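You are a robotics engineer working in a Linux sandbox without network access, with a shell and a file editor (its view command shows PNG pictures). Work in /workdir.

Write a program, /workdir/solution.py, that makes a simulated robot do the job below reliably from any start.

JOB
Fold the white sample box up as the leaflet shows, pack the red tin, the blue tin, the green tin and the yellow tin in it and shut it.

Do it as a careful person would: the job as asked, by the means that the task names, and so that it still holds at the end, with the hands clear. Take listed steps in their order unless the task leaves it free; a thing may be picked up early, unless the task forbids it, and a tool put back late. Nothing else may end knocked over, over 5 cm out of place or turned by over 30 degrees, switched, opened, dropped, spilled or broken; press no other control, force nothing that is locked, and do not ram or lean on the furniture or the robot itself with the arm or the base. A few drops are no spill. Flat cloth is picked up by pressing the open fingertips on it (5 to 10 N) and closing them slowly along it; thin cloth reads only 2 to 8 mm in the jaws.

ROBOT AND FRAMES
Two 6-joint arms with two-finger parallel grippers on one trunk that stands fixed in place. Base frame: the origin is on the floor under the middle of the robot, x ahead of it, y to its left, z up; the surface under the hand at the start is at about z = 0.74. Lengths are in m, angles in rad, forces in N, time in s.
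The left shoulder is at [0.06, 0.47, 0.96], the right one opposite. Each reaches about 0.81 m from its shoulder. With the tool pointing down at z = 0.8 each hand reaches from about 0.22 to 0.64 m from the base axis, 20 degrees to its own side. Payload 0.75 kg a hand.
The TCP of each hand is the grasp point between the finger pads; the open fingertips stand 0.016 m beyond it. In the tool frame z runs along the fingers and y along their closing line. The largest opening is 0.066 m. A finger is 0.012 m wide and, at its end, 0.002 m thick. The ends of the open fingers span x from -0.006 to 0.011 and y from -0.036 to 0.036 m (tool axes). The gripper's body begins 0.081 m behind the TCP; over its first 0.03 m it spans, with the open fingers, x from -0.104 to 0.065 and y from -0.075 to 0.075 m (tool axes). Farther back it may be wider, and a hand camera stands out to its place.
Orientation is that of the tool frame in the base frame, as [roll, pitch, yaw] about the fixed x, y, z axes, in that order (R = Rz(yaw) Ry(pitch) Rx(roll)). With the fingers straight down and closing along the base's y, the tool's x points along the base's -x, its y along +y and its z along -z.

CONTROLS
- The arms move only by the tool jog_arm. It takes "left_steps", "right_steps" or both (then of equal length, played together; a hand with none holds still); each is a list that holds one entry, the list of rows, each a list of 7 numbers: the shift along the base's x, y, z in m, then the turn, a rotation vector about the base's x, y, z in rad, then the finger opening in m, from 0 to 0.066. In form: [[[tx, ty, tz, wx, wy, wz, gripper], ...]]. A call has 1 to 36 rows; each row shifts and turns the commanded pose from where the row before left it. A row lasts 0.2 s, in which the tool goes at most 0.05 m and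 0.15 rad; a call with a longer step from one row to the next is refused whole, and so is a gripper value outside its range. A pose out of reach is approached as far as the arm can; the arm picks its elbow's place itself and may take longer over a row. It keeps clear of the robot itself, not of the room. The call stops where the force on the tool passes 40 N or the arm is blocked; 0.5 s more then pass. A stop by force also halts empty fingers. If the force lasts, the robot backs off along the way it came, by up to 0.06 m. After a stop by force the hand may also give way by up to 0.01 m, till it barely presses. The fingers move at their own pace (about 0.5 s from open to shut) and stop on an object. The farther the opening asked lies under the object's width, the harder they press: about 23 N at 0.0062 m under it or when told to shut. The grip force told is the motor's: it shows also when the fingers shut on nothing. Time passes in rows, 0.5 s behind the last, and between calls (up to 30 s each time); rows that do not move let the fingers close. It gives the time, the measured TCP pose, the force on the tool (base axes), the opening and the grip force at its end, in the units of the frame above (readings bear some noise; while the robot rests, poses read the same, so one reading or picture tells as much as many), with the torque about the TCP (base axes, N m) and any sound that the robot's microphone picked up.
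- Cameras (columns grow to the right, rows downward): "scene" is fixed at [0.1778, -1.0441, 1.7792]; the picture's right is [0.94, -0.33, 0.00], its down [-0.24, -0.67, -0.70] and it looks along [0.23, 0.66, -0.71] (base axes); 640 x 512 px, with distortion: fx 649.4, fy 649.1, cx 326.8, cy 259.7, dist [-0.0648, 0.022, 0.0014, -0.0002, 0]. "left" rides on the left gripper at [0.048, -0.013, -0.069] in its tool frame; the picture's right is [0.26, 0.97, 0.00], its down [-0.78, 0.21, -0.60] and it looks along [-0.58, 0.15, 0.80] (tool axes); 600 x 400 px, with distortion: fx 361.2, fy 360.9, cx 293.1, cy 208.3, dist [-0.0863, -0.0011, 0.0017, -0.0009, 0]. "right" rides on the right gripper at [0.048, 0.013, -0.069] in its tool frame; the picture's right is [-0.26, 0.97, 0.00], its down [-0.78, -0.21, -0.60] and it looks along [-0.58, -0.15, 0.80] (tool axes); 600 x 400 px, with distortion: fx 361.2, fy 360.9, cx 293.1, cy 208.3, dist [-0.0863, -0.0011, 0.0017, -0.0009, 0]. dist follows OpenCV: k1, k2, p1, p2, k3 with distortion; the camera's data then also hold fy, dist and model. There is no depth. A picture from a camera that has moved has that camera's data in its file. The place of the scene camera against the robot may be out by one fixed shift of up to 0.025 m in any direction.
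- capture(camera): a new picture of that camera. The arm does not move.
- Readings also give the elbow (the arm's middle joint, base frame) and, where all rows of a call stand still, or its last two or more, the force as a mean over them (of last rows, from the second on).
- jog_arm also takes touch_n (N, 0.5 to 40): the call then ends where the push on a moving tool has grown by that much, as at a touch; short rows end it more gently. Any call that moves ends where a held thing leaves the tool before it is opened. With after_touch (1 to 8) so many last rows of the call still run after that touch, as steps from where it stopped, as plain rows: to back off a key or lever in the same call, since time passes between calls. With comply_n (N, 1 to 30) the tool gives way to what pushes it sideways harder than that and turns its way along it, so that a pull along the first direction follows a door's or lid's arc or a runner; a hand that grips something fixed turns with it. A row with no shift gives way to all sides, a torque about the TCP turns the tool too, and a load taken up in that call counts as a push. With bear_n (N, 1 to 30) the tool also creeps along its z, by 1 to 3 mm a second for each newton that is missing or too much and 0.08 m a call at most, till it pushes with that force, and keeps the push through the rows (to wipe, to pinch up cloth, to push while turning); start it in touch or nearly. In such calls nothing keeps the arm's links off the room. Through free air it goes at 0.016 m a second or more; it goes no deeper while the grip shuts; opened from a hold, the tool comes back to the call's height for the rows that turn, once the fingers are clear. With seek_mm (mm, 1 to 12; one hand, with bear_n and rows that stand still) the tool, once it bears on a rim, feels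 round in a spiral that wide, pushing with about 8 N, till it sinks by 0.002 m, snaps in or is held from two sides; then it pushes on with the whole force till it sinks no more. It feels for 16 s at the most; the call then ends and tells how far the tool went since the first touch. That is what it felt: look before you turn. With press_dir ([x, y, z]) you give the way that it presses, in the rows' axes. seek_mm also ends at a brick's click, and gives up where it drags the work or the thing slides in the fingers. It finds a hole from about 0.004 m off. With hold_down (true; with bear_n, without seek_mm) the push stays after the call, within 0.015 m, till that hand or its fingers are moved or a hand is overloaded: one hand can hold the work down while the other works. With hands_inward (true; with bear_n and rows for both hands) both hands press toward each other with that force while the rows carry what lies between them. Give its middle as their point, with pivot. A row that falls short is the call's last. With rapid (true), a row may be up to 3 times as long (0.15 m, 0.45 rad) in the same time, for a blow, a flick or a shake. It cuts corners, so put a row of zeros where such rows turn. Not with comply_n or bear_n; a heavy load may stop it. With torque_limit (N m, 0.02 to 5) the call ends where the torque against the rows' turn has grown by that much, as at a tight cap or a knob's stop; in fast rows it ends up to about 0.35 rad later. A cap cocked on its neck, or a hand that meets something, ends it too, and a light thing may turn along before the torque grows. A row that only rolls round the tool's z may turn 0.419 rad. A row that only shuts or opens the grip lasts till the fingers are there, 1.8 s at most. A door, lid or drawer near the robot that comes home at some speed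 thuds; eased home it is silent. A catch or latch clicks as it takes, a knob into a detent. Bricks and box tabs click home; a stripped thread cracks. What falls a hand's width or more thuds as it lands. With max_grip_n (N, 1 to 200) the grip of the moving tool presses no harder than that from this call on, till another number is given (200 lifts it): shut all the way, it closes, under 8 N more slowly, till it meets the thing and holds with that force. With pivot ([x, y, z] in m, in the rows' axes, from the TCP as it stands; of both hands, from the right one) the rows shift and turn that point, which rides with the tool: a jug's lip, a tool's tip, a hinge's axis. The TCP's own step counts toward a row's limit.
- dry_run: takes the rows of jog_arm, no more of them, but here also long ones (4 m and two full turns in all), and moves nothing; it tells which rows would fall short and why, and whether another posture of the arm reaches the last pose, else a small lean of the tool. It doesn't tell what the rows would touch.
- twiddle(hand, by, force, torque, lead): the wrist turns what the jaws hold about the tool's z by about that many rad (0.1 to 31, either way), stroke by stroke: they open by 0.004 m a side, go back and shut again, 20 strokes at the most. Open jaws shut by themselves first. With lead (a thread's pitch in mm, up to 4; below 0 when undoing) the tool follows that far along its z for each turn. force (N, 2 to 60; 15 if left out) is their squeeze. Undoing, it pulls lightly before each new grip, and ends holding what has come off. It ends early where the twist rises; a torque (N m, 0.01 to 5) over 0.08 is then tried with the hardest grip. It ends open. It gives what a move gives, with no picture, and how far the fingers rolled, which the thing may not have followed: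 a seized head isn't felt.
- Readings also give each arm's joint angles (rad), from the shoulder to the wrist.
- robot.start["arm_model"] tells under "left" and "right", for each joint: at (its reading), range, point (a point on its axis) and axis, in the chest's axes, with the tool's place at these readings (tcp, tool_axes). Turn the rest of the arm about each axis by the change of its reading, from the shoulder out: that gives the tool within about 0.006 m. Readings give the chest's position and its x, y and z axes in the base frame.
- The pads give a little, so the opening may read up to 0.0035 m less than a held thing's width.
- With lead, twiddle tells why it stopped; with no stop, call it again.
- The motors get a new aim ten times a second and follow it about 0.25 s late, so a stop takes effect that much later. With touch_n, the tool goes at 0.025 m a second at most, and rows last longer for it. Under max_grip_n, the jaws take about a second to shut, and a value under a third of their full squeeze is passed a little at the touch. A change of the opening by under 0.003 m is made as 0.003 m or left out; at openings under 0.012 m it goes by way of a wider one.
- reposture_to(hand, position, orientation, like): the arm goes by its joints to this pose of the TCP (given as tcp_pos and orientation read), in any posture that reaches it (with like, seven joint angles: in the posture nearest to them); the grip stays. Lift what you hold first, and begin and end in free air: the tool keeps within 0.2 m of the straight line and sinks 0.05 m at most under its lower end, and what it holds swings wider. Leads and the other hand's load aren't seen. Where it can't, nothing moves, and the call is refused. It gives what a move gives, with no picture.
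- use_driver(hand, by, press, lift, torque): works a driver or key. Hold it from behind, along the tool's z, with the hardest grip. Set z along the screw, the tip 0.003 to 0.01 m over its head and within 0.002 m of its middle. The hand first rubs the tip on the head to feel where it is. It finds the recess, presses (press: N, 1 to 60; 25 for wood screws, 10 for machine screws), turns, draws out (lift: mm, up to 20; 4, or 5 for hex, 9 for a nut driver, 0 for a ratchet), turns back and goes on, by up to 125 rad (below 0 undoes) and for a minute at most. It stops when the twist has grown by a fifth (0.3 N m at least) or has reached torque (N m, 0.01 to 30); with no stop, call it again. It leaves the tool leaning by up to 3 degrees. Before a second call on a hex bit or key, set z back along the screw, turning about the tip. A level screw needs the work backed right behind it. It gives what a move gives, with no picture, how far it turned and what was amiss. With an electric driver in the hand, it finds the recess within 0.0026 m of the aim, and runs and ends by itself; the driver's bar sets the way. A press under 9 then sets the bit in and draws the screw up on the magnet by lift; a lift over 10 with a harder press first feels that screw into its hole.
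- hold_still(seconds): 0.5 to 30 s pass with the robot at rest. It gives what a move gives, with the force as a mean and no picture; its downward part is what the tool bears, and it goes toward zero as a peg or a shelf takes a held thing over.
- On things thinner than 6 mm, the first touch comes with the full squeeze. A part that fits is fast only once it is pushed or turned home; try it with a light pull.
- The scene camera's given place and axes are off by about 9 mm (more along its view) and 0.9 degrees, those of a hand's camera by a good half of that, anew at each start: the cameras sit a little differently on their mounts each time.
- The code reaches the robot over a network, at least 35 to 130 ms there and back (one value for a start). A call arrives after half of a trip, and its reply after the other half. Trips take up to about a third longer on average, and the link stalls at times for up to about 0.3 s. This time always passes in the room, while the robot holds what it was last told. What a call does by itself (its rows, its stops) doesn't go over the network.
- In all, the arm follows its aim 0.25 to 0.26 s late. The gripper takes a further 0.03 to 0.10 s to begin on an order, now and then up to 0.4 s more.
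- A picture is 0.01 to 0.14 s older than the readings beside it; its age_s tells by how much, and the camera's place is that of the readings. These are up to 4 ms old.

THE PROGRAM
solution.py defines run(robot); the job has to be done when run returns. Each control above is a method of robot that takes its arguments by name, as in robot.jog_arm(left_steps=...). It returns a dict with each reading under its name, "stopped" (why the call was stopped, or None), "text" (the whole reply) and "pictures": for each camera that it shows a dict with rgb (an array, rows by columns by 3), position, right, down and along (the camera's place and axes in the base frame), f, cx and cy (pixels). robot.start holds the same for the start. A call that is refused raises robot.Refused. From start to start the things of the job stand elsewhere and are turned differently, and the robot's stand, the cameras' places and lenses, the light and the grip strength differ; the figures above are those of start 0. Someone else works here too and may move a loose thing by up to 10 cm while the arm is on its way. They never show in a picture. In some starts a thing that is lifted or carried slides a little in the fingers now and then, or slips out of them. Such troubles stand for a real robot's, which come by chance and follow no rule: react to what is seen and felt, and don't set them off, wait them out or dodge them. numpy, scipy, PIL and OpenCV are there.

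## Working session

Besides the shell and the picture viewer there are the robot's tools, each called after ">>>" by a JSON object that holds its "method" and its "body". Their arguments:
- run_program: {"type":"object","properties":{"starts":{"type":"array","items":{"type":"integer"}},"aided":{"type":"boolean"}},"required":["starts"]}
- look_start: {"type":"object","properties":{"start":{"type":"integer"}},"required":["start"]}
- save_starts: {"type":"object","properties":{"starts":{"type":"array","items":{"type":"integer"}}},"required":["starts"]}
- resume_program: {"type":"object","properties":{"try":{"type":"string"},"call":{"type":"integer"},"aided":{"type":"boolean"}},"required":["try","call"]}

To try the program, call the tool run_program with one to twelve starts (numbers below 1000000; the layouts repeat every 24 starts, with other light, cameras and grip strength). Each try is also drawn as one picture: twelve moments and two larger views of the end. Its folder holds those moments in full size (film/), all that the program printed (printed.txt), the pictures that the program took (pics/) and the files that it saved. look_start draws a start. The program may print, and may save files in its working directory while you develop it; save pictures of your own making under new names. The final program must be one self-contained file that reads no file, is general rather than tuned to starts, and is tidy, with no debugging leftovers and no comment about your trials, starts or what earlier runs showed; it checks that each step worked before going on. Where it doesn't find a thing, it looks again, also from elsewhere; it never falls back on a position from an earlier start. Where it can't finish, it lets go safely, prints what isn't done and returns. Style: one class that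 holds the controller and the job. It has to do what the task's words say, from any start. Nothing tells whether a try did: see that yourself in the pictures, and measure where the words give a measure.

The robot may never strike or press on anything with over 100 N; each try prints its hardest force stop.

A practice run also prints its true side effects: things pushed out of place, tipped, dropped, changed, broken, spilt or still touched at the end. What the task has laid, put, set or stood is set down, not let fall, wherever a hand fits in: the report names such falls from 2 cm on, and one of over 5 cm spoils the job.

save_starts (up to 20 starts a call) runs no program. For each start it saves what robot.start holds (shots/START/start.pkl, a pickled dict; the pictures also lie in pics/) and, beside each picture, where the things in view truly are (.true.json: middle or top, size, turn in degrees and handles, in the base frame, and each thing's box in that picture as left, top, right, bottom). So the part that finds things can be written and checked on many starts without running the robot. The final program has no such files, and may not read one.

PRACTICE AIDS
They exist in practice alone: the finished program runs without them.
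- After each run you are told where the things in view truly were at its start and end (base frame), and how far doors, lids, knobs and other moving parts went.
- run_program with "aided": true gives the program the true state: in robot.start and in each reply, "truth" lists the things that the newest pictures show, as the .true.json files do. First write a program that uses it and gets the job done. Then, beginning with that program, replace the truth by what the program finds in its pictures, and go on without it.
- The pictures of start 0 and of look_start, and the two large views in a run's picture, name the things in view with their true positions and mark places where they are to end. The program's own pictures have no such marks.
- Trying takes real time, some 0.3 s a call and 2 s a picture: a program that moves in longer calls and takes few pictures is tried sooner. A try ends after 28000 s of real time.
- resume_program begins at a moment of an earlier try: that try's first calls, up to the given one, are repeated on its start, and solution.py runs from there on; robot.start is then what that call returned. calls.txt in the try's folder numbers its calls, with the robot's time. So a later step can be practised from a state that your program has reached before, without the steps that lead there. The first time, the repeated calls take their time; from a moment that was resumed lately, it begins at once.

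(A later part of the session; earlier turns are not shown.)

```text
truly, at the start (base frame, m): white sample box middle [0.465, -0.024, 0.743], turned -5.0 degrees; red tin middle [0.307, -0.259, 0.754], turned -97.0 degrees; white sample box inside top [0.465, -0.023, 0.744], turned -5.0 degrees; blue tin middle [0.385, -0.252, 0.754], turned -88.0 degrees; green tin middle [0.462, -0.245, 0.754], turned -79.0 degrees; yellow tin middle [0.54, -0.238, 0.754], turned -70.0 degrees; white sample box left side middle [0.354, -0.015, 0.742], turned to 0.0 degrees (shut 90.0, open 0.0); white sample box left back ear middle [0.363, 0.085, 0.742], turned to -0.0 degrees (shut 90.0, open 0.0); white sample box back wall middle [0.474, 0.076, 0.743], turned to -0.1 degrees (shut 90.0, open 0.0); white sample box left front ear middle [0.346, -0.117, 0.742], turned to 0.1 degrees (shut 90.0, open 0.0); white sample box left lid wing middle [0.381, 0.183, 0.742], turned to 0.0 degrees (shut 90.0, open 0.0); green cloth middle [0.46, -0.464, 0.758], its own corners [[0.438, -0.356, 0.741], [0.443, -0.473, 0.745], [0.451, -0.629, 0.741], [0.55, -0.396, 0.741]], 38% lying open; white sample box front wall middle [0.457, -0.125, 0.742], turned to -0.0 degrees (shut 90.0, open 0.0); white sample box lid middle [0.482, 0.172, 0.742], turned to -0.1 degrees (shut 90.0, open 0.0); tin carrier middle [0.424, -0.249, 0.743], turned -85.0 degrees; white sample box wall top middle [0.455, -0.148, 0.742], turned to -0.0 degrees (shut 90.0, open 0.0)
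truly, at the end (base frame, m): white sample box inside top [0.398, -0.001, 0.743], turned -2.0 degrees; folded blue t-shirt middle [0.487, 0.473, 0.769], turned -89.0 degrees; green cloth middle [0.46, -0.464, 0.758], its own corners [[0.438, -0.356, 0.741], [0.443, -0.473, 0.745], [0.451, -0.629, 0.741], [0.55, -0.396, 0.741]], 38% lying open; folded blue t-shirt middle [0.492, 0.477, 0.749], turned -91.0 degrees; tin carrier middle [0.424, -0.249, 0.743], turned -85.0 degrees; white sample box wall top middle [0.396, -0.081, 0.781], turned to 80.0 degrees (shut 90.0, open 0.0); white sample box back wall middle [0.4, 0.08, 0.761], turned to 87.0 degrees (shut 90.0, open 0.0); white sample box front wall middle [0.396, -0.084, 0.761], turned to 89.3 degrees (shut 90.0, open 0.0); white sample box inner wall middle [0.396, -0.077, 0.763], turned to 98.8 degrees (shut 90.0, open 0.0); white sample box lid flap middle [0.396, -0.073, 0.759], turned to 84.0 degrees (shut 90.0, open 0.0)
truly, parts that move: white sample box left side turns from 90 (shut) to 0 (open) degrees: 0 at the start, 0 to 150.4 on the way, 90.1 at the end; white sample box left back ear turns from 90 (shut) to 0 (open) degrees: -0 at the start, -41.1 to 141.8 on the way, 89.3 at the end; white sample box back wall turns from 90 (shut) to 0 (open) degrees: -0.1 at the start, -0.7 to 90.7 on the way, 87 at the end; white sample box left front ear turns from 90 (shut) to 0 (open) degrees: 0.1 at the start, -41.1 to 140.4 on the way, 89.5 at the end; white sample box left lid wing turns from 90 (shut) to 0 (open) degrees: 0 at the start, 0 to 172 on the way, 95.8 at the end; white sample box front wall turns from 90 (shut) to 0 (open) degrees: -0 at the start, -0.2 to 90.6 on the way, 89.3 at the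 end; white sample box lid turns from 90 (shut) to 0 (open) degrees: -0.1 at the start, -0.1 to 95.5 on the way, 95.5 at the end; white sample box wall top turns from 90 (shut) to 0 (open) degrees: -0 at the start, -0 to 97.1 on the way, 80 at the end
The box is folded, packed and shut.

start 166: the program ran to its end; ended at 1889 s after 495 calls; force stops 0; side effects: none; picture: runs/102_start166/film.png
truly, at the start (base frame, m): white sample box middle [0.439, 0.02, 0.745], turned -29.0 degrees; red tin middle [0.296, -0.242, 0.754], turned -108.0 degrees; white sample box inside top [0.44, 0.021, 0.746], turned -29.0 degrees; blue tin middle [0.373, -0.25, 0.754], turned -99.0 degrees; green tin middle [0.451, -0.259, 0.754], turned -90.0 degrees; yellow tin middle [0.528, -0.267, 0.754], turned -81.0 degrees; green cloth middle [0.46, -0.464, 0.758], its own corners [[0.438, -0.356, 0.741], [0.443, -0.473, 0.745], [0.451, -0.629, 0.741], [0.55, -0.396, 0.741]], 38% lying open; tin carrier middle [0.412, -0.255, 0.743], turned -96.0 degrees; white sample box left side middle [0.341, 0.073, 0.743], turned to 0.1 degrees (shut 90.0, open 0.0); white sample box left front ear middle [0.292, -0.017, 0.742], turned to 0.4 degrees (shut 90.0, open 0.0); white sample box front wall middle [0.39, -0.069, 0.744], turned to 0.1 degrees (shut 90.0, open 0.0); white sample box left back ear middle [0.39, 0.161, 0.744], turned to -0.0 degrees (shut 90.0, open 0.0); white sample box wall top middle [0.379, -0.089, 0.743], turned to 0.0 degrees (shut 90.0, open 0.0); white sample box inner wall middle [0.368, -0.109, 0.743], turned to 0.0 degrees (shut 90.0, open 0.0); white sample box right front ear middle [0.487, -0.123, 0.746], turned to -0.0 degrees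 (shut 90.0, open 0.0); white sample box back wall middle [0.488, 0.108, 0.746], turned to -1.2 degrees (shut 90.0, open 0.0)
truly, at the end (base frame, m): white sample box inside top [0.395, -0.011, 0.743], turned -1.0 degrees; folded blue t-shirt middle [0.487, 0.473, 0.769], turned -89.0 degrees; green cloth middle [0.46, -0.464, 0.758], its own corners [[0.438, -0.356, 0.741], [0.443, -0.473, 0.745], [0.451, -0.629, 0.741], [0.55, -0.396, 0.741]], 38% lying open; folded blue t-shirt middle [0.492, 0.477, 0.749], turned -91.0 degrees; tin carrier middle [0.403, -0.235, 0.743], turned -96.0 degrees; white sample box wall top middle [0.393, -0.091, 0.781], turned to 80.0 degrees (shut 90.0, open 0.0); white sample box front wall middle [0.393, -0.094, 0.761], turned to 89.3 degrees (shut 90.0, open 0.0); white sample box inner wall middle [0.393, -0.087, 0.763], turned to 98.8 degrees (shut 90.0, open 0.0); white sample box lid flap middle [0.393, -0.083, 0.759], turned to 84.1 degrees (shut 90.0, open 0.0); white sample box back wall middle [0.396, 0.07, 0.761], turned to 87.0 degrees (shut 90.0, open 0.0)
truly, parts that move: white sample box left side turns from 90 (shut) to 0 (open) degrees: 0.1 at the start, 0.1 to 148.4 on the way, 90.2 at the end; white sample box left front ear turns from 90 (shut) to 0 (open) degrees: 0.4 at the start, -40.4 to 140.7 on the way, 89.5 at the end; white sample box front wall turns from 90 (shut) to 0 (open) degrees: 0.1 at the start, -0 to 90.8 on the way, 89.3 at the end; white sample box left back ear turns from 90 (shut) to 0 (open) degrees: -0 at the start, -40.4 to 142.5 on the way, 89.3 at the end; white sample box wall top turns from 90 (shut) to 0 (open) degrees: 0 at the start, 0 to 97.1 on the way, 80 at the end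; white sample box inner wall turns from 90 (shut) to 0 (open) degrees: 0 at the start, 0 to 109.8 on the way, 98.8 at the end; white sample box right front ear turns from 90 (shut) to 0 (open) degrees: -0 at the start, -34.1 to 148.4 on the way, 89.5 at the end; white sample box back wall turns from 90 (shut) to 0 (open) degrees: -1.2 at the start, -1.4 to 90.7 on the way, 87 at the end
The box is folded, packed and shut.

start 242: the program ran to its end; ended at 1936 s after 530 calls; force stops 0; side effects: none; picture: runs/102_start242/film.png
truly, at the start (base frame, m): white sample box middle [0.471, -0.059, 0.745], turned -4.0 degrees; red tin middle [0.319, -0.265, 0.754], turned -101.0 degrees; white sample box inside top [0.471, -0.057, 0.747], turned -4.0 degrees; blue tin middle [0.397, -0.264, 0.754], turned -92.0 degrees; green tin middle [0.474, -0.263, 0.754], turned -83.0 degrees; yellow tin middle [0.552, -0.262, 0.754], turned -74.0 degrees; white sample box left back ear middle [0.368, 0.049, 0.743], turned to -0.0 degrees (shut 90.0, open 0.0); white sample box left side middle [0.36, -0.051, 0.742], turned to 0.0 degrees (shut 90.0, open 0.0); white sample box left lid wing middle [0.385, 0.148, 0.742], turned to 0.1 degrees (shut 90.0, open 0.0); white sample box back wall middle [0.479, 0.042, 0.746], turned to -0.6 degrees (shut 90.0, open 0.0); white sample box lid middle [0.486, 0.138, 0.745], turned to 0.0 degrees (shut 90.0, open 0.0); green cloth middle [0.46, -0.464, 0.758], its own corners [[0.438, -0.356, 0.741], [0.443, -0.473, 0.745], [0.451, -0.629, 0.741], [0.55, -0.396, 0.741]], 38% lying open; white sample box left front ear middle [0.353, -0.153, 0.742], turned to 0.6 degrees (shut 90.0, open 0.0); white sample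 box front wall middle [0.464, -0.16, 0.745], turned to 0.8 degrees (shut 90.0, open 0.0); white sample box right back ear middle [0.589, 0.033, 0.749], turned to -1.2 degrees (shut 90.0, open 0.0); tin carrier middle [0.436, -0.264, 0.743], turned -89.0 degrees
truly, at the end (base frame, m): white sample box middle [0.396, -0.001, 0.741], turned -2.0 degrees; white sample box inside top [0.396, 0.001, 0.743], turned -2.0 degrees; green cloth middle [0.46, -0.464, 0.758], its own corners [[0.438, -0.356, 0.741], [0.443, -0.473, 0.745], [0.451, -0.629, 0.741], [0.55, -0.396, 0.741]], 38% lying open; folded blue t-shirt middle [0.487, 0.473, 0.769], turned -89.0 degrees; tin carrier middle [0.435, -0.264, 0.743], turned -89.0 degrees; folded blue t-shirt middle [0.492, 0.477, 0.749], turned -91.0 degrees; white sample box wall top middle [0.394, -0.08, 0.781], turned to 80.3 degrees (shut 90.0, open 0.0); white sample box back wall middle [0.399, 0.082, 0.761], turned to 87.0 degrees (shut 90.0, open 0.0); white sample box front wall middle [0.394, -0.083, 0.761], turned to 89.3 degrees (shut 90.0, open 0.0); white sample box inner wall middle [0.394, -0.076, 0.763], turned to 98.5 degrees (shut 90.0, open 0.0); white sample box lid flap middle [0.394, -0.071, 0.759], turned to 84.3 degrees (shut 90.0, open 0.0)
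truly, parts that move: white sample box left back ear turns from 90 (shut) to 0 (open) degrees: -0 at the start, -42.9 to 142 on the way, 89.3 at the end; white sample box left side turns from 90 (shut) to 0 (open) degrees: 0 at the start, 0 to 151 on the way, 90.3 at the end; white sample box left lid wing turns from 90 (shut) to 0 (open) degrees: 0.1 at the start, 0.1 to 172 on the way, 99 at the end; white sample box back wall turns from 90 (shut) to 0 (open) degrees: -0.6 at the start, -1 to 90.6 on the way, 87 at the end; white sample box lid turns from 90 (shut) to 0 (open) degrees: 0 at the start, -0.5 to 95.2 on the way, 95.2 at the end; white sample box left front ear turns from 90 (shut) to 0 (open) degrees: 0.6 at the start, -43 to 141.2 on the way, 89.5 at the end; white sample box front wall turns from 90 (shut) to 0 (open) degrees: 0.8 at the start, -0 to 90.3 on the way, 89.3 at the end; white sample box right back ear turns from 90 (shut) to 0 (open) degrees: -1.2 at the start, -44.7 to 148.8 on the way, 89.3 at the end
The box is folded, packed and shut.
```

```bash
cd /workdir; cmp solution.py old/tidy5.py && cmp solution.py runs/102_start153/solution.py && echo final_is_the_tested_file; cat runs/102_start*/printed.txt | sort | uniq -c; python3 - <<'E'
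import glob,cv2,numpy as np
I=[]
for d in sorted(glob.glob('/workdir/runs/102_start*')):
    P=sorted(p for p in glob.glob(d+'/pics/*.png') if 'scene' not in p)
    for p in ([p for p in P if p.endswith('right.png')][-1],P[-1]):
        i=cv2.resize(cv2.imread(p),None,fx=.5,fy=.5,interpolation=cv2.INTER_AREA); cv2.putText(i,d[-3:],(3,14),0,.5,(0,255,255),1); I.append(i)
cv2.imwrite('/workdir/v/a.png',np.vstack([np.hstack(I[k:k+4]) for k in range(0,len(I),4)]))
E
```

```text
final_is_the_tested_file
     12 The box is folded, packed and shut.
```

View /workdir/v/a.png

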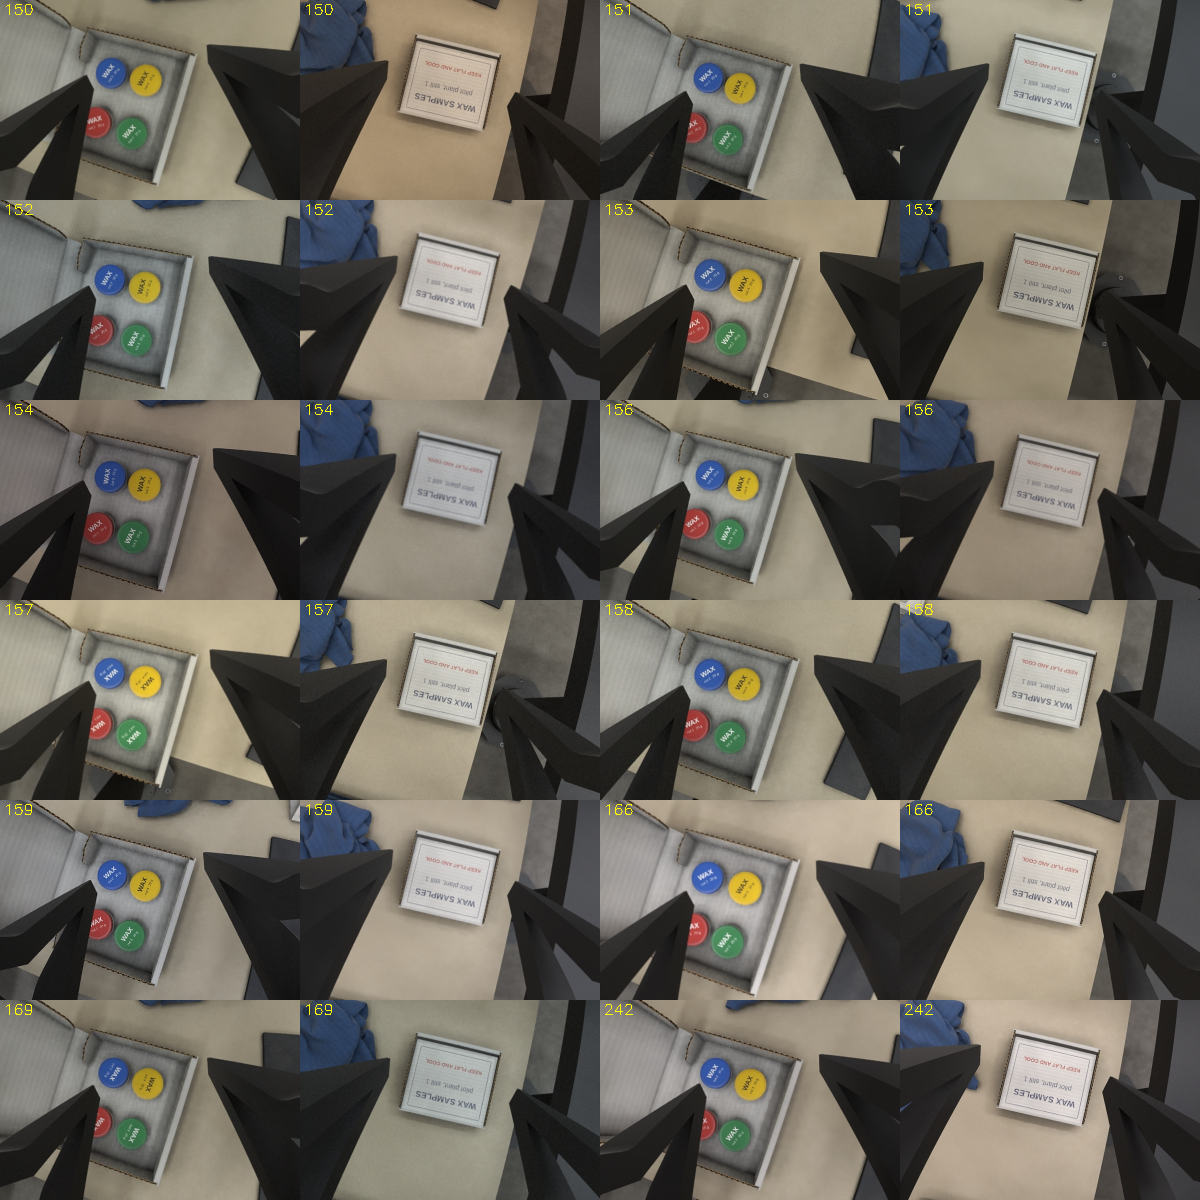

